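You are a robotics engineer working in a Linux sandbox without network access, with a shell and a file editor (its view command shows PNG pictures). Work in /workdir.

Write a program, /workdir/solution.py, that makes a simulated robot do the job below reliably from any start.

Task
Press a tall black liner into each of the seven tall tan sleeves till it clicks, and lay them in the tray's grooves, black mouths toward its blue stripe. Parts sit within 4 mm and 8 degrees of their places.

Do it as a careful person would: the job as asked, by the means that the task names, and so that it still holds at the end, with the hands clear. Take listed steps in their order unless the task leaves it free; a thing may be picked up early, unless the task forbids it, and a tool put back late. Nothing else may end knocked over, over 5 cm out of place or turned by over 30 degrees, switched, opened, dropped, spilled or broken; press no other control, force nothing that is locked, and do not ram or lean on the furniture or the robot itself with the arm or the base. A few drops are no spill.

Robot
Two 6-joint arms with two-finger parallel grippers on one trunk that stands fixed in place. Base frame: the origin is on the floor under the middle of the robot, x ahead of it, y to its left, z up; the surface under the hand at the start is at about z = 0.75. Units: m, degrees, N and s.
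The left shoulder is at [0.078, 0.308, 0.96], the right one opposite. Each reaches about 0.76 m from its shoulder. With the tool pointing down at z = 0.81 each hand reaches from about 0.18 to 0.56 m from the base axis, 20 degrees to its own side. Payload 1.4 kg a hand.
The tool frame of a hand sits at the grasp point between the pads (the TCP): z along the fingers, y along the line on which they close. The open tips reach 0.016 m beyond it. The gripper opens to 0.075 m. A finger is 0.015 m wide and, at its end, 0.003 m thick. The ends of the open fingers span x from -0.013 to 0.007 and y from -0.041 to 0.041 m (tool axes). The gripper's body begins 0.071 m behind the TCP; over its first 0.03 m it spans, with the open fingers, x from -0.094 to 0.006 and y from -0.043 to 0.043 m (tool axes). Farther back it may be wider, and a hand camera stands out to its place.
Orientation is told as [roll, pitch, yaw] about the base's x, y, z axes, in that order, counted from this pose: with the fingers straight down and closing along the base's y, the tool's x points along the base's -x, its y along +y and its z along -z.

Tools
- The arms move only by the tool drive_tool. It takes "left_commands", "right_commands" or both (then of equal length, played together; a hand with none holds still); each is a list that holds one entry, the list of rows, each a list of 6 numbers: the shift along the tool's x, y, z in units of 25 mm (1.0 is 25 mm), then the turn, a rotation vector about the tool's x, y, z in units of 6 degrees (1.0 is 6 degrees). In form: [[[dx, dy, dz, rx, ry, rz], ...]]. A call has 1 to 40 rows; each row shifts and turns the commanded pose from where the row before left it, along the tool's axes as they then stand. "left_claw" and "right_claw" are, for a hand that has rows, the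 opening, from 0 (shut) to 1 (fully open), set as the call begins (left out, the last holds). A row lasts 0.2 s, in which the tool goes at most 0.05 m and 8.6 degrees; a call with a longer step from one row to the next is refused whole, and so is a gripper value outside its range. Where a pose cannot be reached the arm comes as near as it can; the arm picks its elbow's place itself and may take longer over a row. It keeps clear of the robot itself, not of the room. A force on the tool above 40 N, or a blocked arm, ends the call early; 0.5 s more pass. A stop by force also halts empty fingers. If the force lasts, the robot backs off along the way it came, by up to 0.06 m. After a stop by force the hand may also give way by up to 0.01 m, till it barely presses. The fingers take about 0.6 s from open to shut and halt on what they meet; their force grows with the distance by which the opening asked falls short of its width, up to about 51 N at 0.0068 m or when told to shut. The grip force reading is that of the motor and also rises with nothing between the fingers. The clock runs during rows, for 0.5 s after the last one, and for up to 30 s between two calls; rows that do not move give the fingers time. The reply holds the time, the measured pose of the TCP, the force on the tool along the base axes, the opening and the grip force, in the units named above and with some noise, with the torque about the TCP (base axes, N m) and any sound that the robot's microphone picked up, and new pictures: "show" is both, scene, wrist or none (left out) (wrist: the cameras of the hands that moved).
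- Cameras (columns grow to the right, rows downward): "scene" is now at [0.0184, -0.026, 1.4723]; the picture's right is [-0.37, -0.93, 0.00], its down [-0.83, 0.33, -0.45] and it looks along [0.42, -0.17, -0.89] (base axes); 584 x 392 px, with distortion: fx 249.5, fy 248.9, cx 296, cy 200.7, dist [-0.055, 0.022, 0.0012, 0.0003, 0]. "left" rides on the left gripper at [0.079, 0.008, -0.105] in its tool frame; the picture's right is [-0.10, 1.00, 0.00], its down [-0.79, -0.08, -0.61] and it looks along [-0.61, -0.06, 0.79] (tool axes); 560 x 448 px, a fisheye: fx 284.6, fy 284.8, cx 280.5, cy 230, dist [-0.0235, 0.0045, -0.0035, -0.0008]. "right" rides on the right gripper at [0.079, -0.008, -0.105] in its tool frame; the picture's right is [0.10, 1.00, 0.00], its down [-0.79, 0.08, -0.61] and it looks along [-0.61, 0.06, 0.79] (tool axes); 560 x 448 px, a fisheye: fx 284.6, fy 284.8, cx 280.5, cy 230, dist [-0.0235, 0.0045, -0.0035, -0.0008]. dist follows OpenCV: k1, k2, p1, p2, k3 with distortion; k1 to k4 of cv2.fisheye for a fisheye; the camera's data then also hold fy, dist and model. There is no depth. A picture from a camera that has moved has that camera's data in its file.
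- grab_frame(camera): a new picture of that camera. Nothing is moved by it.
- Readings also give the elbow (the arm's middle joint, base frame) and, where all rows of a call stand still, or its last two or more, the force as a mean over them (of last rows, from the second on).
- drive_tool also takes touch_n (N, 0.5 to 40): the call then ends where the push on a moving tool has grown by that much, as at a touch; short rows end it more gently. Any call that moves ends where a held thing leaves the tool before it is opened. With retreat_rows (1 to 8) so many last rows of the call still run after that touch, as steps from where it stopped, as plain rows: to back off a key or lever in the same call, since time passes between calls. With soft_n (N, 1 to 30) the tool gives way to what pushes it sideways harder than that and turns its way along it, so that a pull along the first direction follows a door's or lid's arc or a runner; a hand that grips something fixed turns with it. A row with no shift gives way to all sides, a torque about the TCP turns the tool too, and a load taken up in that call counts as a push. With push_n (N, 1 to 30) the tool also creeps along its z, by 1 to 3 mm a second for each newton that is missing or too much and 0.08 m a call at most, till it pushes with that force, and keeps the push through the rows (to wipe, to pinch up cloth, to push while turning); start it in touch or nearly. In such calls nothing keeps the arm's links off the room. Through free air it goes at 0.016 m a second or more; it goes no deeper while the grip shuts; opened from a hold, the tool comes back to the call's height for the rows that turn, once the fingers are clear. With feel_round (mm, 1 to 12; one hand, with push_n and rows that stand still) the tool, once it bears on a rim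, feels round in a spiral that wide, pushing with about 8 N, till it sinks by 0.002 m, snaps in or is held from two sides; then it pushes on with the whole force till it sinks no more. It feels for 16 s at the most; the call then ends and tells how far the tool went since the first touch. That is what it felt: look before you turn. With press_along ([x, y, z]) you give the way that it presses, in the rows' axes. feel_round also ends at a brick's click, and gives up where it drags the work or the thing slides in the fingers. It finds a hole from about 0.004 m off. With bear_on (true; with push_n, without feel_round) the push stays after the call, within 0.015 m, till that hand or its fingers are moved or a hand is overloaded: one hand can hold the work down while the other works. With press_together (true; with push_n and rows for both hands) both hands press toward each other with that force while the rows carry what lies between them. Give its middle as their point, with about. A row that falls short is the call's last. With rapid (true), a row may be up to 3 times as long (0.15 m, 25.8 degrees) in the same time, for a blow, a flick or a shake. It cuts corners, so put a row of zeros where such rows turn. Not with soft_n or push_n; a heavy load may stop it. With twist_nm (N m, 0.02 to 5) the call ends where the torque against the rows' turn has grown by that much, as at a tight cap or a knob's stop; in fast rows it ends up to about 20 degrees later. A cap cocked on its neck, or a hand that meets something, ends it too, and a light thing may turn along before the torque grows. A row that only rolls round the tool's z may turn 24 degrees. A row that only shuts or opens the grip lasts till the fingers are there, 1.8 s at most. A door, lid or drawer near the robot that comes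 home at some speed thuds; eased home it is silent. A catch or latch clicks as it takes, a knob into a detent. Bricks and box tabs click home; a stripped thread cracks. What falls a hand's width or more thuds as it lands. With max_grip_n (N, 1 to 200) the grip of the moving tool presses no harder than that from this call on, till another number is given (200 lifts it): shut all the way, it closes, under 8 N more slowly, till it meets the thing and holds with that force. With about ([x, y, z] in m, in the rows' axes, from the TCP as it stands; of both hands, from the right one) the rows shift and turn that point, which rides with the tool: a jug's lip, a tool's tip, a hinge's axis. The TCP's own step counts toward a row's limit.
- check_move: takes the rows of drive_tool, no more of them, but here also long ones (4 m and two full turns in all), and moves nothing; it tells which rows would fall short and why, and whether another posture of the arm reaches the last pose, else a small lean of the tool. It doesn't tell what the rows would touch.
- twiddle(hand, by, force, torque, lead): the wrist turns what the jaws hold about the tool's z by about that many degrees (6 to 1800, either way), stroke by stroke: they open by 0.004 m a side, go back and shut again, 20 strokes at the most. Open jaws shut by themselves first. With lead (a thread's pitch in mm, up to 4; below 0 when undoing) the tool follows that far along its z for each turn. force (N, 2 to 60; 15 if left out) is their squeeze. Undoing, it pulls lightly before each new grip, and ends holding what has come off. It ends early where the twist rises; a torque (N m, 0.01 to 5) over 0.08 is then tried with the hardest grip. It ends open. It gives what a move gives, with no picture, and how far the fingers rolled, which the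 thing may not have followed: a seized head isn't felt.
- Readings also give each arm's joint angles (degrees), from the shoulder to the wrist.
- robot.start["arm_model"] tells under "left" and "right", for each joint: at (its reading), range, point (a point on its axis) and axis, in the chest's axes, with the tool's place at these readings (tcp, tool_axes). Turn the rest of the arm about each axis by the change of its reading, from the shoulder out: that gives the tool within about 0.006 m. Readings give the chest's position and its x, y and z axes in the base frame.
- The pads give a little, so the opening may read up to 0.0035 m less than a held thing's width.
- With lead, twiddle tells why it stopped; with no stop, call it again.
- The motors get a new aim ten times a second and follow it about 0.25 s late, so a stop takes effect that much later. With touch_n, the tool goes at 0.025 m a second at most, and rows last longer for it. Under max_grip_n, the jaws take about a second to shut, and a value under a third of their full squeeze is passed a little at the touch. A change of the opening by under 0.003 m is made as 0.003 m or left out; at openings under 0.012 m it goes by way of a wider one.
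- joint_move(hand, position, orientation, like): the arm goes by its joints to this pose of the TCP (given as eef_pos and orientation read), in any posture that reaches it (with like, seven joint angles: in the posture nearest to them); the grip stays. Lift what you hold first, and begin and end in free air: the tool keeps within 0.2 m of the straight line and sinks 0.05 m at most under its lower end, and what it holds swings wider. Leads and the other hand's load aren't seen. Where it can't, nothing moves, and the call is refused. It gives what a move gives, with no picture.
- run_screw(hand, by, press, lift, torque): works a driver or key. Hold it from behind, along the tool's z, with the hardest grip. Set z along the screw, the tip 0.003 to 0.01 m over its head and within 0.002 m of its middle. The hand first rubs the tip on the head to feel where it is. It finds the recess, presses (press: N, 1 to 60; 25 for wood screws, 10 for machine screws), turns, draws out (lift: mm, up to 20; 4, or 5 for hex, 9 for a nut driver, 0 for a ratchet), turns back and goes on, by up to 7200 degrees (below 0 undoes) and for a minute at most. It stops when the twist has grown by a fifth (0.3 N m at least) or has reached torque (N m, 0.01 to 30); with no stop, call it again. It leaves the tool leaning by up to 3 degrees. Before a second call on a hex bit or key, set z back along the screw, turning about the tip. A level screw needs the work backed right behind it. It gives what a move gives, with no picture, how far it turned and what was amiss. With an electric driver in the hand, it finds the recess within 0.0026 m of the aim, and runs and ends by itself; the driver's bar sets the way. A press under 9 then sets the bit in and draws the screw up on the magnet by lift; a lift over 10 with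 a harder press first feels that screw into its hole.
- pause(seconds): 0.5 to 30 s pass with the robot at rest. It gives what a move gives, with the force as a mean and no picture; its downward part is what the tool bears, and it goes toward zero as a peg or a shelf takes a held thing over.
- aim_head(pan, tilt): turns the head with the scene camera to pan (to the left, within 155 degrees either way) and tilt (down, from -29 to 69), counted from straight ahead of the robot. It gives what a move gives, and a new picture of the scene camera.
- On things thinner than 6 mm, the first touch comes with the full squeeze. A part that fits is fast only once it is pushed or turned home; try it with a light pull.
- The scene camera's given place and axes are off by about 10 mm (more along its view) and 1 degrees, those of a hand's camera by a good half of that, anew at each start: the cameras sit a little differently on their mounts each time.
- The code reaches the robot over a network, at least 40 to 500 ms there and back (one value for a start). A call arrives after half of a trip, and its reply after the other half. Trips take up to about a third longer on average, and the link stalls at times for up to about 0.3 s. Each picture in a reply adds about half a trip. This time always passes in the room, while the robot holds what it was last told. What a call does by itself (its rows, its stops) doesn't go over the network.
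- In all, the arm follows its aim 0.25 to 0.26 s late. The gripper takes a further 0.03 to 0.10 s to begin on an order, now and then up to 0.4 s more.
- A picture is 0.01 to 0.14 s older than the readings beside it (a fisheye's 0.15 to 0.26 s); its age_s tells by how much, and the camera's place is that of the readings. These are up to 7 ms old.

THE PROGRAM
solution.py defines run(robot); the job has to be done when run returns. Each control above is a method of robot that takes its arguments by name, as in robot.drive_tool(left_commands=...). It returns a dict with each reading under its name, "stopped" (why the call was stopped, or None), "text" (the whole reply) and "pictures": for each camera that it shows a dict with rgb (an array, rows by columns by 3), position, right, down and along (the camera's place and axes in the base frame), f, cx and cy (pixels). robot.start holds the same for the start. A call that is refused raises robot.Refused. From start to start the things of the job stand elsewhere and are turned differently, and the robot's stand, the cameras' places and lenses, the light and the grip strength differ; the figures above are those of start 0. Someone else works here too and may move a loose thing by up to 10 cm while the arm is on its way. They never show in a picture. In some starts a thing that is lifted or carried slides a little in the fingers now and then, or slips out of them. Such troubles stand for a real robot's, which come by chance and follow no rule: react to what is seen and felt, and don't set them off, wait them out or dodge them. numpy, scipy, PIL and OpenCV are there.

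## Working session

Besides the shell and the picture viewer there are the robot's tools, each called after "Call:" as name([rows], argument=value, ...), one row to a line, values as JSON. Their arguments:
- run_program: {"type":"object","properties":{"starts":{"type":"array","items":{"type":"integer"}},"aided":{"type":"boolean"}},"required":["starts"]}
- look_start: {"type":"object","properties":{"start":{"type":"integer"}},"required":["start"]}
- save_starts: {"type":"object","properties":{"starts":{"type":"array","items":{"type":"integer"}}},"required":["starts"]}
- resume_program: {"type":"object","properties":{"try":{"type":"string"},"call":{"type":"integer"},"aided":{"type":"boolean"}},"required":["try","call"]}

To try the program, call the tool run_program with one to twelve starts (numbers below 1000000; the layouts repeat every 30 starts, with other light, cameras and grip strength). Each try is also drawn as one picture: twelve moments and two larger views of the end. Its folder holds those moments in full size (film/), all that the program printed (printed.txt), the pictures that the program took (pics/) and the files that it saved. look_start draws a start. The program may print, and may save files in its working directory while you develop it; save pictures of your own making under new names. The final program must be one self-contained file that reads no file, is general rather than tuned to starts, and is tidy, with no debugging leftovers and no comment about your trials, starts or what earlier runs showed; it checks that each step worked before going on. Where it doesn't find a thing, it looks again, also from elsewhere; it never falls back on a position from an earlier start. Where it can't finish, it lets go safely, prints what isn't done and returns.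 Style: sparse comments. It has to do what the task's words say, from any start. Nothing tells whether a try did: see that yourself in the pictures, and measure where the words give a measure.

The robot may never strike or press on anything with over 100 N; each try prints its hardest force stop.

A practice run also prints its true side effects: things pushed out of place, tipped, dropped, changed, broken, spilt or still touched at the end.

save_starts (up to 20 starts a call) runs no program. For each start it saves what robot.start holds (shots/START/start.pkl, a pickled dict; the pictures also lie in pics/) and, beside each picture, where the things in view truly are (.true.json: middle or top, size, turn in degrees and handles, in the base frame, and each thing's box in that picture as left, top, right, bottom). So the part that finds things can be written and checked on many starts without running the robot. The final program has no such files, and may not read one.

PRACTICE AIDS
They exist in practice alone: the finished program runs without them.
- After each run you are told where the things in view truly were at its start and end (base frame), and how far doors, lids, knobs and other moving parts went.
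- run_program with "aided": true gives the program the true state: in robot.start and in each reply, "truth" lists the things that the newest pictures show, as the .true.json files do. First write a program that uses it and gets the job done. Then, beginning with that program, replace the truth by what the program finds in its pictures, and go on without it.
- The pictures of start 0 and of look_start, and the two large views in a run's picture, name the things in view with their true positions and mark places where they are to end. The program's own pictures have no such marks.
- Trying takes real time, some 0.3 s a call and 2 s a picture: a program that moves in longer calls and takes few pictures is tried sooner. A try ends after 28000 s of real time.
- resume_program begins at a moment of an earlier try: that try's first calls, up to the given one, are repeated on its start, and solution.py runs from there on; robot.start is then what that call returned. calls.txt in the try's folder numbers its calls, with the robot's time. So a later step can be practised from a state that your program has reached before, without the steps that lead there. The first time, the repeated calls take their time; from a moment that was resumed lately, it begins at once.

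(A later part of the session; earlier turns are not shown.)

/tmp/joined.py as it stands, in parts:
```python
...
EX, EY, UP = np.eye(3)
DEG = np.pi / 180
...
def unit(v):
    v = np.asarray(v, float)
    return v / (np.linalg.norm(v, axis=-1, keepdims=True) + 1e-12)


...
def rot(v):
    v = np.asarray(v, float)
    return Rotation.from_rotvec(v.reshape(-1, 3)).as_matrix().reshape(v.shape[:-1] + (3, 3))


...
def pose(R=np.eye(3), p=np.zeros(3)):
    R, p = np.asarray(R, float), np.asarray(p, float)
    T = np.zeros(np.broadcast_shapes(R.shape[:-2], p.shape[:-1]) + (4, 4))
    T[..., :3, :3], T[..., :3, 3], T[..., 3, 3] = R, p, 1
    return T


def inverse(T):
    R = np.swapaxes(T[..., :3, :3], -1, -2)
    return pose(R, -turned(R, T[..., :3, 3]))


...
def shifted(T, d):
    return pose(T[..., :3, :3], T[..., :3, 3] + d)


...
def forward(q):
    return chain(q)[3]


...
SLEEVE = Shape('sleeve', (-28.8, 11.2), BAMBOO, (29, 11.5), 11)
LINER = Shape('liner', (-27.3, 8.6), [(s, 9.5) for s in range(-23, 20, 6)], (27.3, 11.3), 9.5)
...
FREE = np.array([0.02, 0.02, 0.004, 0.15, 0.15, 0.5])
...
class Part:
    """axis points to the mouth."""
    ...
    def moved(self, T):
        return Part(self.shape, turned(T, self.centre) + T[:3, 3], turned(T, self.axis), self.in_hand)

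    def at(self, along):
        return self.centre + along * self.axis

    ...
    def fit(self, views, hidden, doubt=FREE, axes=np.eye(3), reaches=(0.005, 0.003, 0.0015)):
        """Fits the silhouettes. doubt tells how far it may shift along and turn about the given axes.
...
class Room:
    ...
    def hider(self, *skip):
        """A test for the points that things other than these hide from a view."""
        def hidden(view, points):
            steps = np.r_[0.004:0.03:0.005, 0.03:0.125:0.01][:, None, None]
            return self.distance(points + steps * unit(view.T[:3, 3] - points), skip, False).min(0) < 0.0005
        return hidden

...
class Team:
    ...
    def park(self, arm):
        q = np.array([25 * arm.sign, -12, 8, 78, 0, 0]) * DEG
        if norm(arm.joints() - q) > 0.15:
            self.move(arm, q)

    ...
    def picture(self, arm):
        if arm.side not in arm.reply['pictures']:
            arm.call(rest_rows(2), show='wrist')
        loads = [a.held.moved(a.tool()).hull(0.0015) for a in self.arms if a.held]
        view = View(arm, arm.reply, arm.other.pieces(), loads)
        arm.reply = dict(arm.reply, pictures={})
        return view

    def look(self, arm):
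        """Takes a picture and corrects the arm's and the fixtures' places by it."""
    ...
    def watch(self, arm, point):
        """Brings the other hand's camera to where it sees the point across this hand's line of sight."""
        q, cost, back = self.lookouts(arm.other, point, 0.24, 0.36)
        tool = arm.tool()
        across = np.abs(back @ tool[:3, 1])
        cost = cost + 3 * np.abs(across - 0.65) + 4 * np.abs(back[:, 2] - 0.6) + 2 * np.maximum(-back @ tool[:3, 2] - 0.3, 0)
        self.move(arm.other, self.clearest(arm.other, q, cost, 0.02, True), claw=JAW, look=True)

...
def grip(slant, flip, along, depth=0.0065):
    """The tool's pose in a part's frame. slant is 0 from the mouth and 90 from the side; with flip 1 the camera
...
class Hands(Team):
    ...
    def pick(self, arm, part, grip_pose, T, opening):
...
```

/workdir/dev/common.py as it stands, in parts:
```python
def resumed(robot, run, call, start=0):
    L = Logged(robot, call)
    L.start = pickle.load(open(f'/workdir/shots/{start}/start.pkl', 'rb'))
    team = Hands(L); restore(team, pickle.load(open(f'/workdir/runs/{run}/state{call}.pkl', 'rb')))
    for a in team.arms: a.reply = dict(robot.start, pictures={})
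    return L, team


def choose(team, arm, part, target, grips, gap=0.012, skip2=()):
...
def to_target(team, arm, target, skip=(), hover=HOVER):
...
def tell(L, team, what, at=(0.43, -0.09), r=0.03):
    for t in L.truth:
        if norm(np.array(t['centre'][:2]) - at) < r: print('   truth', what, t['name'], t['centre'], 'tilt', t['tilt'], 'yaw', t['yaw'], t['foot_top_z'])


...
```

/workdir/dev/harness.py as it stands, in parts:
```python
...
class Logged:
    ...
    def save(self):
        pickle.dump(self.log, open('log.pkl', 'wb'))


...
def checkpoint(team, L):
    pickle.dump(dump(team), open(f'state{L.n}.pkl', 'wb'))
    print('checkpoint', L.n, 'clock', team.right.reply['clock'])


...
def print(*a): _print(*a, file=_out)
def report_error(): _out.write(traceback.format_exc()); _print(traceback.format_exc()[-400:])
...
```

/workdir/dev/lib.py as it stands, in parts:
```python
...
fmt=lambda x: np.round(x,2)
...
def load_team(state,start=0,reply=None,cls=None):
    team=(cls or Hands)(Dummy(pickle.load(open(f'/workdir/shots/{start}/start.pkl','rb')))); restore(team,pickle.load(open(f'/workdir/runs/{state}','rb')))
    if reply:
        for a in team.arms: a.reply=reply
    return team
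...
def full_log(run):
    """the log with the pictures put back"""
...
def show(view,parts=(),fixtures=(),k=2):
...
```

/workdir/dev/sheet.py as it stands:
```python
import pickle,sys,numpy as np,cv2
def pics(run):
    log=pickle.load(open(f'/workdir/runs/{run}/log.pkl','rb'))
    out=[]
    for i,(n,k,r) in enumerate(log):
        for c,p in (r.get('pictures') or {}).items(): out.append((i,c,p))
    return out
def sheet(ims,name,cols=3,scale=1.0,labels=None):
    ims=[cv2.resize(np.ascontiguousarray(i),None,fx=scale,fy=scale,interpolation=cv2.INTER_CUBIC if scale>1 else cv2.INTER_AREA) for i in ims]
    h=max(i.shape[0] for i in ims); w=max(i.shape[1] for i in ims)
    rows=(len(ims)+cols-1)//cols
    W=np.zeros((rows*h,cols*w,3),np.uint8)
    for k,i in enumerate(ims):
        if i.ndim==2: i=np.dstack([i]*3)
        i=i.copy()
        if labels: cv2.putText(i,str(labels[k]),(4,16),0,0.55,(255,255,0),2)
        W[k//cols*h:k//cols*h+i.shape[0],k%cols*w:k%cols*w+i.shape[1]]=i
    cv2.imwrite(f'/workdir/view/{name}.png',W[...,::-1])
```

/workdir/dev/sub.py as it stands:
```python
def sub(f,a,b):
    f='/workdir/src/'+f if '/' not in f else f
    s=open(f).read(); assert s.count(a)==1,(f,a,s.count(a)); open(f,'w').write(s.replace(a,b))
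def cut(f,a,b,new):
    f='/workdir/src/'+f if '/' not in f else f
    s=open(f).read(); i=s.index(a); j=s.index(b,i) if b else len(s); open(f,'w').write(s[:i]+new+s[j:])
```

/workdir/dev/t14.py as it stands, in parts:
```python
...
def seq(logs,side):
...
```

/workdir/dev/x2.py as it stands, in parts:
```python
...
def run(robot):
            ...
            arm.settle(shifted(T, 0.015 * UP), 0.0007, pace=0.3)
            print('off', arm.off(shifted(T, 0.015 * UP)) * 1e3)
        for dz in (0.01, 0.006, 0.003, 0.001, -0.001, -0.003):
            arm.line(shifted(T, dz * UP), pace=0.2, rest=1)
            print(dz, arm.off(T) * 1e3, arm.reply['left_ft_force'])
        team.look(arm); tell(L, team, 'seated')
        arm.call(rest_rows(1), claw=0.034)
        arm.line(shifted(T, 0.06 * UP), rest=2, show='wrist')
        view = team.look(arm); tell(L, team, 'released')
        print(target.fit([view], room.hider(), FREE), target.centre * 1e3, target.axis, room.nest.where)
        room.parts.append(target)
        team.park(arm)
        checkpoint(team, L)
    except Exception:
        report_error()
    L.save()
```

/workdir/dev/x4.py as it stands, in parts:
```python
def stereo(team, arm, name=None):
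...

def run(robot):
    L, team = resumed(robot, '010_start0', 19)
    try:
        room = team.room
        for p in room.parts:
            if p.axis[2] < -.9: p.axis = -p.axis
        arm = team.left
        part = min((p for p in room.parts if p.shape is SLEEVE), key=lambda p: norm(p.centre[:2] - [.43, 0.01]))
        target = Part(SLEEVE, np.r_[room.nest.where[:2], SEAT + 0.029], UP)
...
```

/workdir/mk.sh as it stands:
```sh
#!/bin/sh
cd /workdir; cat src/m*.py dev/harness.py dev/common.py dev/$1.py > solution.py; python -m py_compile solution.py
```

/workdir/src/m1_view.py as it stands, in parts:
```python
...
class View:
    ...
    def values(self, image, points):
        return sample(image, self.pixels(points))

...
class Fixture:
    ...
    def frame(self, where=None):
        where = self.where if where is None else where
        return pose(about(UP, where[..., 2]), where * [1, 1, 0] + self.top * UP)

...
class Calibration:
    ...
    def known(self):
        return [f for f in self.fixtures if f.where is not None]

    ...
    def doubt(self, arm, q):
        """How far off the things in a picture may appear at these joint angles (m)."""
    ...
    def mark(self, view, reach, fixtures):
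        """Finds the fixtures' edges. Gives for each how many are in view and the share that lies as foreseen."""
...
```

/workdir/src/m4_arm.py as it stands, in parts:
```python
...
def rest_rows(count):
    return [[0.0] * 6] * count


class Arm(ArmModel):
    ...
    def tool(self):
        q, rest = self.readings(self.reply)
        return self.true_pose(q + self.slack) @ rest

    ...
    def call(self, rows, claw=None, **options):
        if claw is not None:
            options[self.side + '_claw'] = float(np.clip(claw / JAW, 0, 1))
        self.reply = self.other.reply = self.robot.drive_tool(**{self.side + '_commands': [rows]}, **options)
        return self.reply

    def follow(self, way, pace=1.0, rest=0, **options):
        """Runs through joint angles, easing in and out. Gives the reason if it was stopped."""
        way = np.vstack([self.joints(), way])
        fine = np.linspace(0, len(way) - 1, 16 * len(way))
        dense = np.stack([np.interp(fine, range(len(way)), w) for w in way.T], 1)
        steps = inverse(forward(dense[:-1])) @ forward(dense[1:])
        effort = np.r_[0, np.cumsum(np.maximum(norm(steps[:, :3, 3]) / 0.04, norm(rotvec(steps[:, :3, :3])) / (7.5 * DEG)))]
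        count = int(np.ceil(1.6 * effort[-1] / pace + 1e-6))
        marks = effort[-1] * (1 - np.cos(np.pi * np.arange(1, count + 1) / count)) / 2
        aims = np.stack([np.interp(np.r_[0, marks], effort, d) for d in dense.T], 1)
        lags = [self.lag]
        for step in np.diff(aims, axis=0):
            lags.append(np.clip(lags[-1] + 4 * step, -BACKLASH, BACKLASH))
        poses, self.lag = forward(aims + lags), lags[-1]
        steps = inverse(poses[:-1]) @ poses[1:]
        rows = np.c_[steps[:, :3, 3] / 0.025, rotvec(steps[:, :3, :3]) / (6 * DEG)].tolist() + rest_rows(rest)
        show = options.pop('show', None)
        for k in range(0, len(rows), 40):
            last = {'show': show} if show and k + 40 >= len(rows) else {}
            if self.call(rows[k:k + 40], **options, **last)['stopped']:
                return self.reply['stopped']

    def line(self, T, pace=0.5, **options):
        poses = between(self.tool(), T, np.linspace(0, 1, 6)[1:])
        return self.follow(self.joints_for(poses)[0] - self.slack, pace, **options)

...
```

```bash
cd /workdir/dev; cat > t15.py <<'E'
from lib import *
exec(open('t14.py').read().split('S=[')[0].split('minimize\n')[1])
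s=seq([('010_start0',19),('014',200)],'left')
for path,q0,q1 in s[17:62]:
    print(len(path)-1,'q',q1/DEG,'dcmd',(path[-1]-path[0])/DEG,'dq',(q1-q0)/DEG,'lag',(path[-1]-q1)/DEG,(forward(path[-1])[:3,3]-forward(q1)[:3,3])*1e3)
E
python t15.py; python - <<'E'
import cv2,numpy as np
from sheet import sheet
sheet([cv2.imread(f'/workdir/runs/014_start0/{n}.png')[...,::-1] for n in ('h_left','h_right','in_left','in_right')],'a',2)
E
```

```text
2 q [ -37.21   63.21  -44.9    70.06  -13.81 -103.7 ] dcmd [0. 0. 0. 0. 0. 0.] dq [ 0.02  0.07 -0.03  0.05 -0.02 -0.06] lag [-0.02  0.3   0.17 -0.37 -0.25 -0.01] [-0.46 -0.66 -2.97]
1 q [ -37.51   63.84  -45.67   70.08  -13.27 -103.94] dcmd [-0.57  0.77 -1.76  0.59  1.   -0.31] dq [-0.3   0.63 -0.77  0.02  0.54 -0.24] lag [-0.28  0.44 -0.82  0.2   0.22 -0.08] [-0.15 -2.41 -0.45]
1 q [ -37.52   64.75  -47.15   70.12  -13.66 -104.06] dcmd [-0.02  0.32 -0.06 -0.87 -0.94 -0.05] dq [-0.01  0.91 -1.48  0.04 -0.39 -0.12] lag [-0.29 -0.15  0.61 -0.7  -0.33 -0.01] [-2.12 -2.89 -0.83]
1 q [ -37.72   64.29  -45.26   68.86  -13.29 -104.13] dcmd [-0.02 -1.14  2.26 -1.18  0.8  -0.  ] dq [-0.21 -0.47  1.9  -1.25  0.37 -0.07] lag [-0.11 -0.82  0.97 -0.63  0.1   0.06] [-0.48 -0.54  2.73]
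1 q [ -37.39   64.24  -43.97   67.97  -13.78 -103.81] dcmd [ 0.53  0.66  0.26 -0.31 -0.86  0.38] dq [ 0.34 -0.04  1.29 -0.89 -0.49  0.32] lag [ 0.09 -0.12 -0.05 -0.05 -0.26  0.12] [ 0.61 -0.36  1.65]
1 q [ -37.6    64.3   -44.35   68.17  -13.34 -103.96] dcmd [-0.49  0.43 -1.02  0.47  0.98 -0.33] dq [-0.22  0.06 -0.38  0.19  0.44 -0.15] lag [-0.19  0.26 -0.69  0.23  0.27 -0.06] [ 0.47 -1.59  0.52]
2 q [ -37.65   64.26  -44.39   68.14  -13.32 -104.03] dcmd [0. 0. 0. 0. 0. 0.] dq [-0.05 -0.04 -0.04 -0.03  0.03 -0.07] lag [-0.14  0.3  -0.66  0.26  0.25  0.01] [ 0.37 -1.09  0.02]
1 q [ -37.63   64.33  -44.26   67.57  -13.32 -103.9 ] dcmd [-0.01  0.19  0.77 -0.96  0.   -0.01] dq [ 0.02  0.07  0.13 -0.57 -0.01  0.13] lag [-0.16  0.42 -0.01 -0.14  0.26 -0.12] [-0.93 -0.29 -3.99]
1 q [ -37.73   64.25  -43.74   66.9   -13.27 -104.05] dcmd [-0.    0.16  0.5  -0.66 -0.02 -0.01] dq [-0.1  -0.08  0.52 -0.67  0.05 -0.15] lag [-0.07  0.66 -0.04 -0.13  0.19  0.02] [-0.93  0.57 -5.87]
1 q [ -37.64   64.22  -43.69   66.68  -13.33 -104.  ] dcmd [-0.01  0.2   0.42 -0.61  0.01 -0.01] dq [ 0.1  -0.03  0.05 -0.22 -0.05  0.05] lag [-0.17  0.89  0.33 -0.52  0.25 -0.04] [-2.05  0.42 -9.6 ]
1 q [ -37.67   64.23  -43.47   66.29  -13.6  -103.98] dcmd [-0.01  0.21  0.39 -0.61  0.01 -0.01] dq [-0.04  0.01  0.22 -0.39 -0.27  0.03] lag [-0.14  1.09  0.5  -0.74  0.52 -0.07] [ -1.76   1.47 -12.53]
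1 q [ -37.66   64.21  -43.36   66.08  -13.67 -103.99] dcmd [-0.    0.2   0.42 -0.62 -0.02 -0.  ] dq [ 0.01 -0.01  0.11 -0.22 -0.07 -0.01] lag [-0.16  1.3   0.82 -1.14  0.58 -0.06] [ -2.16   1.73 -15.82]
2 q [ -37.66   64.21  -43.37   66.1   -13.67 -103.99] dcmd [0. 0. 0. 0. 0. 0.] dq [ 0.   -0.   -0.01  0.02  0.    0.  ] lag [-0.16  1.31  0.83 -1.16  0.58 -0.06] [ -2.16   1.73 -15.92]
1 q [ -37.56   64.27  -43.71   66.42  -13.58 -103.88] dcmd [ 0.04 -1.04 -1.17  1.57 -0.01  0.05] dq [ 0.1   0.06 -0.34  0.32  0.09  0.1 ] lag [-0.22  0.2   0.    0.09  0.48 -0.12] [-1.28  0.05 -2.51]
4 q [ -37.59   63.91  -46.9    70.87  -13.59 -103.9 ] dcmd [ 0.15 -0.93 -3.9   4.84 -0.05  0.16] dq [-0.03 -0.36 -3.2   4.45 -0.01 -0.02] lag [-0.03 -0.37 -0.7   0.48  0.44  0.06] [ 1.91 -0.4   5.84]
1 q [ -37.84   64.92  -49.23   72.33  -13.22 -104.11] dcmd [-0.25  1.84 -1.52  0.88 -0.09 -0.26] dq [-0.24  1.01 -2.33  1.46  0.37 -0.21] lag [-0.04  0.45  0.1  -0.1  -0.02  0.01] [-1.12  0.31 -4.44]
2 q [ -37.52   65.66  -48.32   71.4   -13.7  -103.92] dcmd [ 0.48  0.33  1.78 -1.69 -0.95  0.32] dq [ 0.32  0.74  0.91 -0.92 -0.49  0.2 ] lag [ 0.12  0.04  0.97 -0.87 -0.49  0.13] [-0.7   0.32 -3.94]
1 q [ -37.76   65.58  -47.87   70.59  -13.7  -104.06] dcmd [-0.52 -1.04  1.18 -1.12  0.52 -0.38] dq [-0.24 -0.08  0.46 -0.81  0.   -0.14] lag [-0.15 -0.92  1.7  -1.18  0.04 -0.11] [-1.27 -0.65  0.53]
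1 q [ -37.6    65.43  -46.92   69.83  -13.71 -103.9 ] dcmd [ 0.33 -0.11  0.89 -0.66  0.38  0.28] dq [ 0.16 -0.15  0.95 -0.76 -0.    0.16] lag [ 0.02 -0.89  1.64 -1.07  0.42  0.01] [ 0.19  1.46 -0.09]
1 q [ -37.86   65.19  -45.52   68.66  -13.4  -104.26] dcmd [-0.36  0.59  0.33 -0.38  0.1  -0.29] dq [-0.26 -0.24  1.4  -1.17  0.3  -0.36] lag [-0.09 -0.06  0.57 -0.28  0.21  0.07] [-1.3   0.72 -2.4 ]
1 q [ -37.86   65.46  -44.95   67.95  -13.33 -104.23] dcmd [-0.01  0.34  0.51 -0.66  0.01 -0.01] dq [ 0.    0.27  0.57 -0.71  0.07  0.03] lag [-0.09  0.01  0.51 -0.23  0.15  0.04] [-1.53  0.6  -2.64]
1 q [ -37.83   65.84  -45.19   67.92  -13.36 -104.18] dcmd [-0.01  0.17  0.47 -0.63  0.   -0.01] dq [ 0.03  0.38 -0.25 -0.03 -0.03  0.05] lag [-0.13 -0.19  1.22 -0.83  0.18 -0.02] [-1.93  0.6  -3.97]
1 q [ -37.86   66.06  -45.22   67.71  -13.36 -104.21] dcmd [-0.    0.21  0.38 -0.59 -0.02 -0.  ] dq [-0.03  0.22 -0.03 -0.2   0.   -0.03] lag [-0.1  -0.2   1.63 -1.22  0.16  0.01] [-2.08  0.93 -5.65]
4 q [ -37.68   64.88  -48.06   72.    -13.41 -103.87] dcmd [ 0.2  -1.87 -3.67  4.91 -0.04  0.21] dq [ 0.18 -1.18 -2.84  4.29 -0.05  0.33] lag [-0.08 -0.9   0.81 -0.6   0.17 -0.11] [ 0.57 -0.78  4.08]
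1 q [ -37.53   64.92  -48.45   71.84  -13.8  -103.93] dcmd [ 0.26  1.28 -1.19  0.19 -0.86  0.09] dq [ 0.15  0.04 -0.39 -0.16 -0.39 -0.06] lag [ 0.03  0.35  0.   -0.26 -0.3   0.03] [-0.16 -0.57 -2.63]
1 q [ -37.75   65.35  -48.07   70.88  -13.46 -104.09] dcmd [-0.43  0.63  0.4  -0.92  0.9  -0.28] dq [-0.22  0.43  0.38 -0.96  0.34 -0.16] lag [-0.19  0.55  0.03 -0.22  0.25 -0.09] [-1.22 -0.37 -5.32]
1 q [ -37.6    66.3   -48.68   71.1   -13.8  -103.91] dcmd [ 0.46  0.31  0.15 -0.19 -0.74  0.31] dq [ 0.15  0.95 -0.61  0.22 -0.34  0.18] lag [ 0.13 -0.09  0.79 -0.62 -0.15  0.04] [ 0.04  0.94 -2.49]
1 q [ -37.64   65.87  -47.57   70.06  -13.2  -103.94] dcmd [-0.13 -1.14  1.06 -0.83  0.78 -0.07] dq [-0.03 -0.44  1.12 -1.04  0.6  -0.03] lag [ 0.03 -0.8   0.73 -0.41  0.03  0.  ] [0.56 0.02 3.75]
1 q [ -37.59   65.65  -47.08   69.91  -13.94 -103.95] dcmd [ 0.   -0.    0.39 -0.31 -1.11 -0.18] dq [ 0.04 -0.22  0.49 -0.15 -0.75 -0.01] lag [-0.01 -0.58  0.63 -0.58 -0.33 -0.16] [ 0.23 -1.35  2.82]
2 q [ -37.59   65.64  -47.1    69.93  -13.94 -103.95] dcmd [0. 0. 0. 0. 0. 0.] dq [ 0.   -0.   -0.02  0.02  0.    0.  ] lag [-0.01 -0.57  0.65 -0.59 -0.33 -0.16] [ 0.23 -1.35  2.72]
1 q [ -37.75   65.4   -46.02   68.92  -14.11 -104.04] dcmd [-0.04  0.8   0.47 -0.64 -0.01 -0.01] dq [-0.16 -0.24  1.08 -1.01 -0.17 -0.09] lag [ 0.11  0.47  0.03 -0.23 -0.17 -0.08] [ 0.24  0.59 -3.97]
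1 q [ -37.55   65.26  -45.52   68.54  -14.11 -104.14] dcmd [-0.02  0.17  0.5  -0.65 -0.   -0.  ] dq [ 0.21 -0.14  0.5  -0.38  0.   -0.1 ] lag [-0.11  0.77  0.03 -0.5  -0.17  0.01] [-1.16 -1.01 -6.59]
1 q [ -37.74   65.38  -45.64   68.52  -14.21 -104.13] dcmd [-0.05  0.18  0.46 -0.64  0.01 -0.01] dq [-0.19  0.11 -0.12 -0.02 -0.1   0.01] lag [ 0.03  0.84  0.61 -1.12 -0.07 -0.01] [-0.29  0.3  -9.85]
4 q [ -37.42   65.49  -49.81   73.1   -14.23 -103.99] dcmd [ 0.17 -1.68 -4.02  5.06 -0.01  0.17] dq [ 0.32  0.12 -4.17  4.58 -0.02  0.14] lag [-0.12 -0.96  0.76 -0.64 -0.06  0.03] [ 0.22 -1.8   5.24]
1 q [ -37.6    65.44  -49.47   71.87  -13.07 -104.12] dcmd [-0.08  0.89 -0.05 -1.11  1.51  0.1 ] dq [-0.18 -0.05  0.33 -1.23  1.16 -0.14] lag [-0.02 -0.02  0.37 -0.52  0.3   0.26] [ 0.6   0.2  -1.83]
1 q [ -37.35   65.56  -48.67   71.12  -13.52 -103.83] dcmd [ 0.27  0.38  0.72 -0.39 -1.04  0.14] dq [ 0.26  0.11  0.8  -0.75 -0.45  0.29] lag [-0.01  0.25  0.29 -0.16 -0.3   0.1 ] [-1.56  0.04 -3.11]
1 q [ -37.62   66.2   -48.7    71.03  -13.24 -103.98] dcmd [-0.44  0.4   0.01 -0.18  0.48 -0.29] dq [-0.27  0.65 -0.02 -0.09  0.28 -0.15] lag [-0.18  0.    0.32 -0.25 -0.09 -0.03] [-1.62 -1.13 -1.31]
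1 q [ -37.33   66.15  -48.5    70.54  -13.66 -103.77] dcmd [ 0.52 -0.42  0.28 -0.48 -0.58  0.36] dq [ 0.29 -0.05  0.19 -0.49 -0.42  0.21] lag [ 0.05 -0.37  0.41 -0.24 -0.25  0.11] [-0.08 -0.22  1.81]
1 q [ -37.49   66.12  -48.29   70.33  -13.25 -103.84] dcmd [-0.46  0.17  0.53 -0.51  0.94 -0.3 ] dq [-0.16 -0.03  0.22 -0.21  0.41 -0.08] lag [-0.25 -0.17  0.72 -0.54  0.28 -0.11] [-1.55 -0.74 -2.05]
2 q [ -37.52   66.08  -48.16   70.24  -13.25 -103.87] dcmd [0. 0. 0. 0. 0. 0.] dq [-0.02 -0.04  0.13 -0.09  0.   -0.02] lag [-0.22 -0.13  0.59 -0.45  0.28 -0.09] [-1.35 -0.64 -1.85]
1 q [ -37.51   65.95  -47.32   69.44  -13.32 -103.78] dcmd [-0.01  0.35  0.51 -0.66  0.   -0.01] dq [ 0.01 -0.13  0.84 -0.8  -0.08  0.09] lag [-0.24  0.35  0.27 -0.3   0.36 -0.18] [-1.59 -0.36 -4.82]
1 q [ -37.64   65.83  -46.85   69.05  -13.42 -103.81] dcmd [-0.01  0.16  0.49 -0.65 -0.02 -0.01] dq [-0.13 -0.12  0.48 -0.39 -0.1  -0.03] lag [-0.12  0.63  0.29 -0.57  0.43 -0.16] [-0.46  0.45 -7.4 ]
1 q [ -37.58   65.86  -46.78   68.72  -13.57 -103.81] dcmd [-0.01  0.18  0.44 -0.63 -0.   -0.01] dq [ 0.06  0.03  0.07 -0.33 -0.15  0.01] lag [-0.18  0.78  0.66 -0.86  0.58 -0.17] [ -1.37   0.88 -10.61]
4 q [ -37.47   66.22  -50.75   73.33  -13.61 -103.77] dcmd [ 0.17 -1.53 -4.31  5.2  -0.01  0.19] dq [ 0.1   0.36 -3.97  4.61 -0.04  0.04] lag [-0.11 -1.11  0.32 -0.27  0.6  -0.02] [ 1.95 -0.78  7.6 ]
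1 q [ -37.76   64.9   -49.41   72.54  -13.12 -104.14] dcmd [-0.5  -0.99  2.02 -1.15  0.33 -0.49] dq [-0.29 -1.32  1.34 -0.79  0.49 -0.37] lag [-0.32 -0.77  1.   -0.64  0.44 -0.14] [-1.3  -1.22  1.73]
```

View /workdir/view/a.png

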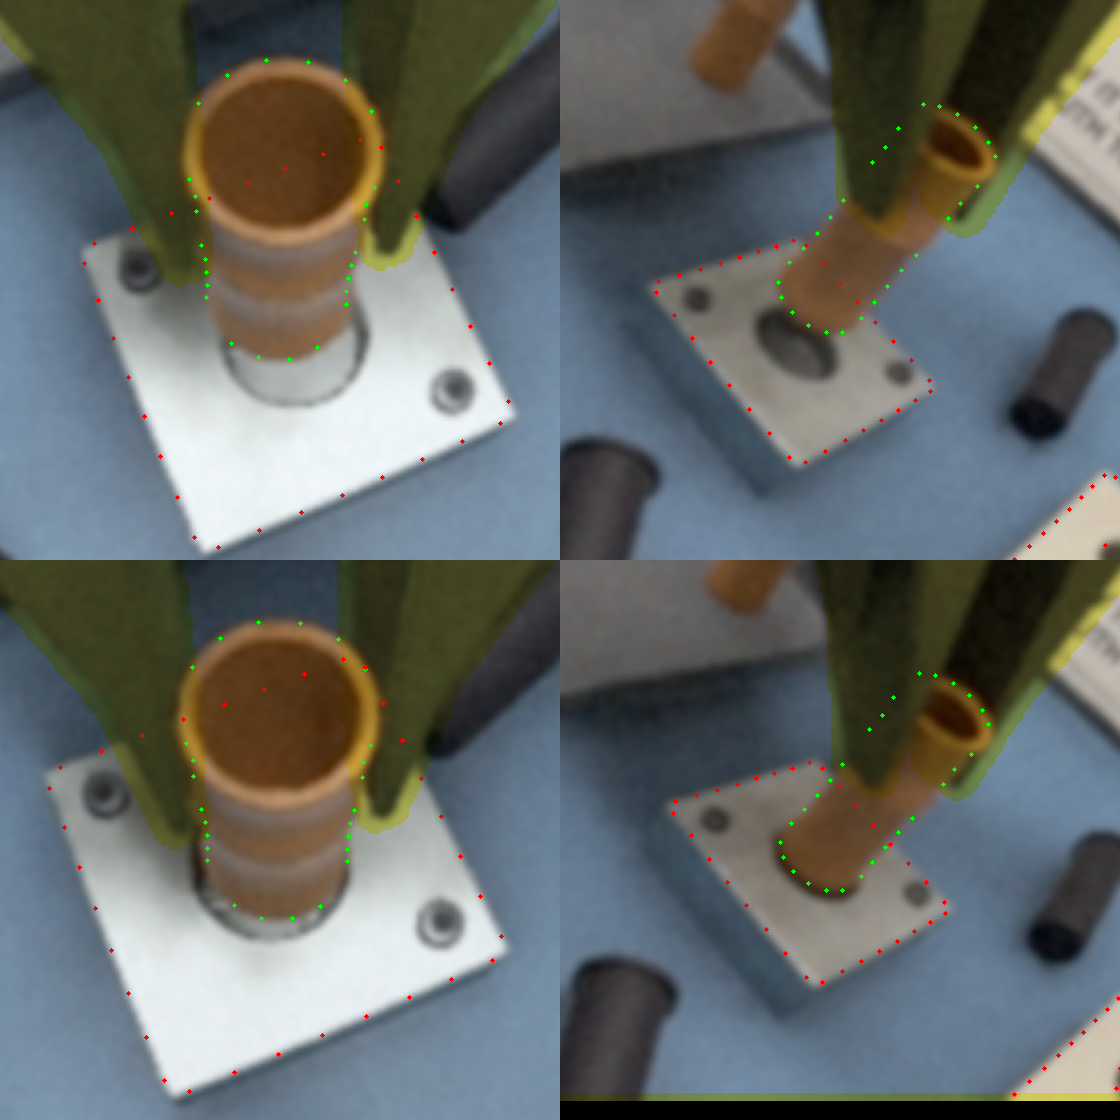

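```bash
cd /workdir/dev; python - <<'E'
from sub import *
sub('m4_arm.py',"lags[-1] + 4 * step","lags[-1] + step")
s=open('x4.py').read()
open('common.py','a').write(s[:s.index('def run(')].rstrip()+'\n')
E
cat > x5.py <<'E'


def run(robot):
    L, team = resumed(robot, '014_start0', 30)
    try:
        room, arm = team.room, team.left
        arm.held.in_hand = True
        top = room.nest.frame()[:3, 3]
        def goal(d, axis=UP):
            part = arm.held.moved(arm.tool())
            R = rot(np.cross(part.axis, axis))
            return pose(R, top + d - R @ part.at(-0.029)) @ arm.tool()
        def tip():
            return (arm.held.moved(arm.tool()).at(-0.029) - top) * 1e3
        def up():
            arm.line(shifted(arm.tool(), 0.025 * UP), pace=0.3)
            arm.line(goal(0.016 * UP), pace=0.3)
        u = -unit(arm.tool()[:3, 0] * [1, 1, 0]); v = np.cross(UP, u)
        if arm.tool()[:3, 2] @ u > 0: u = -u
        print('u', u, arm.tool()[:3, 2])
        for du, dv in [(0, 0), (2.5, 0), (-2.5, 0), (0, 2.5), (0, -2.5), (2, 2), (-2, -2)]:
            d = (du * u + dv * v) / 1e3
            print('--- tilt', du, dv)
            axis = unit(UP + 0.22 * u)
            arm.line(goal(d - 0.004 * u + 0.012 * UP, axis), pace=0.3)
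            A = goal(d - 0.004 * u + 0.005 * UP, axis); arm.line(A, pace=0.3); print(tip())
            B, C_, D = goal(d - 0.004 * u - 0.003 * UP, axis), goal(d + 0.004 * u - 0.005 * UP, axis), goal(d + 0.002 * u - 0.010 * UP)
            for P, Q in ((A, B), (B, C_), (C_, D)):
                arm.line(arm.tool() @ inverse(P) @ Q, pace=0.15); print('  ', tip(), arm.reply['left_ft_force'])
            up()
        stereo(team, arm)
        for du, dv in [(2.5, 0), (0, 2.5), (-2.5, -1)]:
            d = (du * u + dv * v) / 1e3
            print('--- feel', du, dv)
            arm.line(goal(d + 0.007 * UP), pace=0.3); arm.line(goal(d + 0.001 * UP), pace=0.3); print(tip())
            t0 = arm.reply['clock']
            r = arm.call(rest_rows(2), push_n=4, feel_round=5, press_along=(-arm.tool()[2, :3]).tolist())
            print(tip(), r['left_ft_force'], r['stopped'], r['clock'] - t0, [l for l in r['text'].split('\n') if not l.startswith(('left_', 'right_', 'chest', 'head', 'clock'))])
            up()
        stereo(team, arm)
    except Exception:
        report_error()
    L.save()
E
cd ..; ./mk.sh x5
```

```text
(no output)
```

Call:
resume_program(try="014_start0", call=30, aided=true)

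```text
start 0: the program ran to its end; ended at 283 s after 68 calls; force stops 0; side effects: tall sleeve is still touched; picture: runs/015_start0/film.png
truly, at the start (base frame, m): striped grooved tray middle [0.238, -0.129, 0.756], turned -91.0 degrees; tall tan sleeve middle [0.503, 0.184, 0.783], turned -89.0 degrees; tall tan sleeve middle [0.507, 0.13, 0.783], turned -89.0 degrees; tall tan sleeve middle [0.503, 0.076, 0.783], turned -89.0 degrees; tall tan sleeve middle [0.507, 0.022, 0.783], turned -89.0 degrees; tall tan sleeve middle [0.429, 0.022, 0.783], turned -89.0 degrees; tall tan sleeve middle [0.431, 0.165, 0.766], turned -80.0 degrees; tall tan sleeve middle [0.432, 0.101, 0.766], turned -95.0 degrees; tall black liner middle [0.491, -0.065, 0.76], turned -79.0 degrees; tall black liner middle [0.34, -0.117, 0.761], turned -140.0 degrees; tall black liner middle [0.523, -0.35, 0.76], turned -53.0 degrees; tall black liner middle [0.59, -0.346, 0.761], turned -127.0 degrees; tall black liner middle [0.333, -0.219, 0.761], turned -95.0 degrees; tall black liner middle [0.522, -0.139, 0.761], turned -167.0 degrees; tall black liner middle [0.395, -0.449, 0.761], turned -4.0 degrees; liner rack middle [0.44, -0.275, 0.758], turned -90.0 degrees
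truly, at the end (base frame, m): striped grooved tray middle [0.238, -0.129, 0.756], turned -91.0 degrees; tall tan sleeve middle [0.503, 0.184, 0.783], turned -89.0 degrees; tall tan sleeve middle [0.507, 0.13, 0.783], turned -89.0 degrees; tall tan sleeve middle [0.503, 0.076, 0.783], turned -89.0 degrees; tall tan sleeve middle [0.507, 0.022, 0.783], turned -89.0 degrees; tall tan sleeve middle [0.429, -0.1, 0.811], turned 126.0 degrees; tall tan sleeve middle [0.431, 0.165, 0.766], turned -80.0 degrees; tall tan sleeve middle [0.432, 0.101, 0.766], turned -95.0 degrees; tall black liner middle [0.491, -0.065, 0.76], turned -79.0 degrees; tall black liner middle [0.34, -0.117, 0.761], turned -140.0 degrees; tall black liner middle [0.523, -0.35, 0.76], turned -53.0 degrees; tall black liner middle [0.59, -0.346, 0.761], turned -127.0 degrees; tall black liner middle [0.333, -0.219, 0.761], turned -95.0 degrees; tall black liner middle [0.522, -0.139, 0.761], turned -167.0 degrees; tall black liner middle [0.395, -0.449, 0.761], turned -4.0 degrees; liner rack middle [0.44, -0.275, 0.758], turned -90.0 degrees
```

```bash
cd /workdir; d=$(ls -d runs/* | tail -1); cat $d/out.txt
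```

```text
u [ 0.34  0.94 -0.  ] [-0.08 -0.23 -0.97]
--- tilt 0 0
[-2.16 -3.87  5.9 ]
   [-2.29 -5.73  1.19] [3.3, -1.5, 0.8]
   [-1.08  0.14 -1.36] [0.3, -1.2, 0.6]
   [-2.14 -1.07 -9.09] [0.9, -0.2, 1.5]
--- tilt 2.5 0
[-0.22 -1.97  7.47]
   [-1.47 -2.08  1.33] [5.0, -3.6, 0.8]
   [-1.17  1.14 -1.23] [-0.2, -1.1, 1.6]
   [-1.05  0.19 -9.2 ] [-3.8, 2.2, -0.2]
--- tilt -2.5 0
[-3.14 -5.53  5.8 ]
   [-1.79 -6.86  1.23] [0.5, -0.6, 1.4]
   [-0.09 -1.    0.69] [-1.7, -1.0, -0.2]
   [-1.8  -1.08 -8.96] [-2.0, 1.5, 0.1]
--- tilt 0 2.5
[-3.22 -1.6   5.88]
   [-2.92 -2.62  0.31] [-2.5, 1.5, 0.2]
   [-0.69  0.98 -0.02] [5.6, -5.1, 0.8]
   [-0.79  0.63 -7.54] [5.3, -4.3, 0.1]
--- tilt 0 -2.5
[-0.26 -6.58  3.63]
   [-0.43 -4.69  1.04] [-0.9, 0.4, 2.5]
   [ 0.18 -3.01  0.48] [0.0, -1.0, 2.2]
   [-0.65 -4.61 -0.01] [-3.9, 3.4, 2.7]
--- tilt 2 2
[-2.54 -1.31  6.1 ]
   [-1.42 -0.5  -1.06] [4.5, -2.9, 0.6]
   [-0.86  1.33 -1.32] [4.6, -4.4, -0.3]
   [-1.52  0.27 -9.29] [-3.2, 2.5, -0.4]
--- tilt -2 -2
[ 0.22 -5.9   6.49]
   [ 0.49 -7.18  2.11] [0.2, -0.3, 2.2]
   [ 1.28 -6.05  1.78] [-7.5, 3.4, 1.4]
   [ 2.18 -5.16 -0.09] [-10.4, 7.5, 1.5]
stereo [0.54 0.93] held [-2.85  0.29 23.49] [ 22.18  -0.98 -97.5 ] was [-3.21  0.34 23.46] [ 24.24  -1.43 -97.01] tip [ 2.69  0.61 18.69]
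--- feel 2.5 0
[0.61 2.75 0.53]
[-2.04 -2.11 -7.96] [1.2, -0.7, 0.7] stopped in row 2 (left hand): it sank and bears again, or is held from two sides; the commanded pose is now the measured one 10.100000000000023 ["left joints allow a turn about the tool's z of: [30.0, -10.0]", 'the left tool went since the first touch: [-0.0022, -0.0043, -0.0087]', 'stopped in row 2 (left hand): it sank and bears again, or is held from two sides; the commanded pose is now the measured one']
--- feel 0 2.5
[-2.73  1.    1.59]
[-1.15 -3.17 -9.29] [-7.0, 7.5, 7.0] None 18.5 ["left joints allow a turn about the tool's z of: [20.0, -10.0]", 'the left tool went since the first touch: [0.0019, -0.0003, 0.0]']
--- feel -2.5 -1
[ 0.14 -2.94 -0.17]
[-1.8  -4.3  -8.65] [3.6, 1.9, 9.6] None 18.80000000000001 ["left joints allow a turn about the tool's z of: [10.0, -10.0]", 'the left tool went since the first touch: [0.0017, -0.0006, 0.0]']
stereo [0.54 0.96] held [-6.53 -0.14 23.37] [ 36.56  -0.52 -93.07] was [-2.85  0.29 23.49] [ 22.18  -0.98 -97.5 ] tip [ 0.95 -5.93 14.35]
```

```bash
cd /workdir/dev; cat > x6.py <<'E'


def run(robot):
    L, team = resumed(robot, '014_start0', 30)
    try:
        room, arm = team.room, team.left
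        arm.held.in_hand = True
        top = room.nest.frame()[:3, 3]
        def goal(d, axis=UP):
            part = arm.held.moved(arm.tool())
            R = rot(np.cross(part.axis, axis))
            return pose(R, top + d - R @ part.at(-part.shape.half)) @ arm.tool()
        def tip():
            return (arm.held.moved(arm.tool()).at(-arm.held.shape.half) - top) * 1e3
        u = -unit(arm.tool()[:3, 2] * [1, 1, 0])
        axis = unit(UP + 0.22 * u)
        arm.line(goal(- 0.004 * u + 0.012 * UP, axis), pace=0.3)
        A = goal(- 0.004 * u + 0.005 * UP, axis); arm.line(A, pace=0.3); print(tip())
        B, C_, D = goal(- 0.004 * u - 0.004 * UP, axis), goal(0.006 * u - 0.007 * UP, axis), goal(0.002 * u - 0.012 * UP)
        for P, Q in ((A, B), (B, C_), (C_, D)):
            arm.line(arm.tool() @ inverse(P) @ Q, pace=0.15); print('  ', tip(), arm.reply['left_ft_force'])
        arm.call(rest_rows(1), claw=0.034); arm.held = None
        arm.line(shifted(arm.tool(), 0.06 * UP), rest=2, show='wrist')
        sleeve = Part(SLEEVE, top + 0.019 * UP, UP)
        views = [team.look(arm), team.look(arm.other)]; tell(L, team, 'released')
        print(sleeve.fit(views, room.hider(), FREE), (sleeve.centre - top) * 1e3, sleeve.axis)
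        room.parts.append(sleeve)
        team.park(arm)
        checkpoint(team, L)
        arm = team.right
        target = Part(LINER, sleeve.at(0.029 + 0.005), UP)
        grips = np.array([grip(a, 1, 0.009) for a in (45, 50, 55, 60)])
        plans = [(choose(team, arm, p, target, grips, skip2=(sleeve,)), p) for p in room.parts if p.shape is LINER]
        (g, T, opening, cost), part = min(plans, key=lambda x: x[0][3])
        print(part.centre, part.axis)
        team.pick(arm, part, g, T, opening)
        T = to_target(team, arm, target, skip=(sleeve,), hover=0.04)
        team.watch(arm, sleeve.at(0.03))
        stereo(team, arm, 'h')
        checkpoint(team, L)
    except Exception:
        report_error()
    L.save()
E
cd ..; ./mk.sh x6
```

```text
(no output)
```

Call:
resume_program(try="014_start0", call=30, aided=true)

```text
start 0: the program ran to its end; ended at 181 s after 23 calls; force stops 1, the hardest at 40 N; side effects: none; picture: runs/016_start0/film.png
truly, at the start (base frame, m): striped grooved tray middle [0.238, -0.129, 0.756], turned -91.0 degrees; tall tan sleeve middle [0.503, 0.184, 0.783], turned -89.0 degrees; tall tan sleeve middle [0.507, 0.13, 0.783], turned -89.0 degrees; tall tan sleeve middle [0.503, 0.076, 0.783], turned -89.0 degrees; tall tan sleeve middle [0.507, 0.022, 0.783], turned -89.0 degrees; tall tan sleeve middle [0.429, 0.022, 0.783], turned -89.0 degrees; tall tan sleeve middle [0.431, 0.165, 0.766], turned -80.0 degrees; tall tan sleeve middle [0.432, 0.101, 0.766], turned -95.0 degrees; tall black liner middle [0.491, -0.065, 0.76], turned -79.0 degrees; tall black liner middle [0.34, -0.117, 0.761], turned -140.0 degrees; tall black liner middle [0.523, -0.35, 0.76], turned -53.0 degrees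; tall black liner middle [0.59, -0.346, 0.761], turned -127.0 degrees; tall black liner middle [0.333, -0.219, 0.761], turned -95.0 degrees; tall black liner middle [0.522, -0.139, 0.761], turned -167.0 degrees; tall black liner middle [0.395, -0.449, 0.761], turned -4.0 degrees; liner rack middle [0.44, -0.275, 0.758], turned -90.0 degrees
truly, at the end (base frame, m): striped grooved tray middle [0.238, -0.129, 0.756], turned -91.0 degrees; tall tan sleeve middle [0.503, 0.184, 0.783], turned -89.0 degrees; tall tan sleeve middle [0.507, 0.13, 0.783], turned -89.0 degrees; tall tan sleeve middle [0.503, 0.076, 0.783], turned -89.0 degrees; tall tan sleeve middle [0.507, 0.022, 0.783], turned -89.0 degrees; tall tan sleeve middle [0.431, -0.09, 0.787], turned 121.0 degrees; tall tan sleeve middle [0.431, 0.165, 0.766], turned -80.0 degrees; tall tan sleeve middle [0.432, 0.101, 0.766], turned -95.0 degrees; tall black liner middle [0.491, -0.065, 0.76], turned -79.0 degrees; tall black liner middle [0.34, -0.117, 0.761], turned -140.0 degrees; tall black liner middle [0.523, -0.35, 0.76], turned -53.0 degrees; tall black liner middle [0.59, -0.346, 0.761], turned -127.0 degrees; tall black liner middle [0.333, -0.219, 0.761], turned -95.0 degrees; tall black liner middle [0.522, -0.139, 0.761], turned -167.0 degrees; tall black liner middle [0.405, -0.459, 0.761], turned -94.0 degrees; liner rack middle [0.44, -0.275, 0.758], turned -90.0 degrees
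```

```bash
cd /workdir; d=$(ls -d runs/* | tail -1); cat $d/out.txt; ls $d/pics
```

```text
[-0.82 -4.22  6.52]
   [-1.3  -4.38  0.62] [0.3, 1.0, 2.2]
   [-1.01  0.37 -1.83] [7.0, -4.2, -0.3]
   [-1.45 -1.6  -9.45] [-3.1, 3.0, 1.4]
   truth released tall tan sleeve [0.431, -0.09, 0.787] tilt 0 yaw 121.0 [0.758, 0.816]
(np.float64(0.8846153846153846), np.float64(0.10869565217391304)) [ 2.27 -1.38 22.57] [-0.03 -0.04  1.  ]
checkpoint 39 clock 141.5
plan [inf inf inf inf] [0.01 0.01 0.02 0.07]
plan [inf inf inf inf] [0.01 0.01 0.02 0.07]
plan [inf inf inf inf] [0.01 0.01 0.02 0.07]
plan [0.49 0.48 0.48 0.49] [0.01 0.01 0.02 0.07]
plan [inf inf inf inf] [0.01 0.01 0.02 0.07]
plan [inf inf inf inf] [0.01 0.01 0.02 0.07]
plan [inf inf inf inf] [0.01 0.01 0.02 0.07]
[ 0.39 -0.46  0.76] [-0.98  0.17  0.14]
pre (np.float64(1.0), np.float64(0.0)) [0. 0. 0.] [-0.02  0.01  0.01 -0.    0.03  0.02] 1
at [ -0.39  -0.78 -21.44]
at [ -3.73   3.09 -11.26]
at [-7.07  5.64 -5.47] [-13.1, 0.7, 29.7]
closed 0.0216 0.5 [-5.77 10.8   4.43]
held [-3.2  10.07 11.39] [ 0.75 -0.01 -0.66]
in hand (np.float64(0.5909090909090909), np.float64(0.0)) [-3.2   0.   11.39] [ 0.75 -0.   -0.66] 0.0216
place cost 0.011720937063701468
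stereo [0.64 0.29] held [-2.26 -1.71 14.87] [ 75.7    0.32 -65.34] was [-3.2   0.   11.39] [ 75.32  -0.   -65.77] tip [ -1.01 -24.55  65.33]
checkpoint 53 clock 180.7
047_right.json
047_right.png
056_left.json
056_left.png
057_right.json
057_right.png
060_right.json
060_right.png
069_right.json
069_right.png
073_right.json
073_right.png
074_left.json
074_left.png
076_right.json
076_right.png
077_left.json
077_left.png
```

```bash
cd /workdir/dev; cat ../runs/010_start0/out.txt | tail -22; cat > t13.py <<'E'
from lib import *
log=full_log('016')
team=load_team('016_start0/state39.pkl',0); room=team.room; C=team.calibration
ims=[]
for n,k,r in log[1:]:
  for side in r['pictures']:
        for a in team.arms: a.reply=r
        if 'rgb' not in r['pictures'][side]: continue
        v=team.picture(getattr(team,side)); print(side,v.joints/DEG,C.doubt(v.arm,v.joints),fmt(list(C.mark(v,2,C.known()).values())).tolist())
        ims.append(show(v,room.parts,room.fixtures))
sheet(ims[:4],'a',2,.8)
E
python t13.py
```

```text
left [ -37.5   63.2  -52.1   76.9  -13.3 -104. ] 0.0010713110646865588 [[0.66, 0.43], [0.46, 0.48], [0.94, 0.53]]
right [ 58.5  -5.4  42.8  13.1 -26.6  -3.8] 0.0012790134867227553 [[0.34, 0.92], [0.11, 0.94], [0.81, 0.81]]
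right [-32.2  10.1  47.7   0.8  10.2 -17.8] 0.004347509851821667 [[0.0, 0.0], [0.89, 0.63], [0.0, 0.0]]
right [-32.6   9.6  47.9   0.7  10.8 -17.6] 0.004337338282482731 [[0.0, 0.0], [0.89, 0.35], [0.0, 0.0]]
right [ 50.9  37.5  11.6  42.8 -49.2 -85.2] 0.002637918567818458 [[0.32, 0.43], [0.96, 0.13], [0.44, 0.21]]
left [-23.2  32.2 -25.2  71.1 -46.4  81.6] 0.0013211036880649114 [[0.55, 0.68], [0.68, 0.51], [0.84, 0.52]]
right [ 50.9  37.5  11.7  42.8 -49.2 -85.2] 0.0026408466641401835 [[0.32, 0.43], [0.96, 0.14], [0.47, 0.27]]
left [-23.2  32.2 -25.2  71.1 -46.4  81.6] 0.0013211036880649114 [[0.55, 0.66], [0.68, 0.49], [0.84, 0.52]]cat: ../runs/010_start0/out.txt: No such file or directory
```

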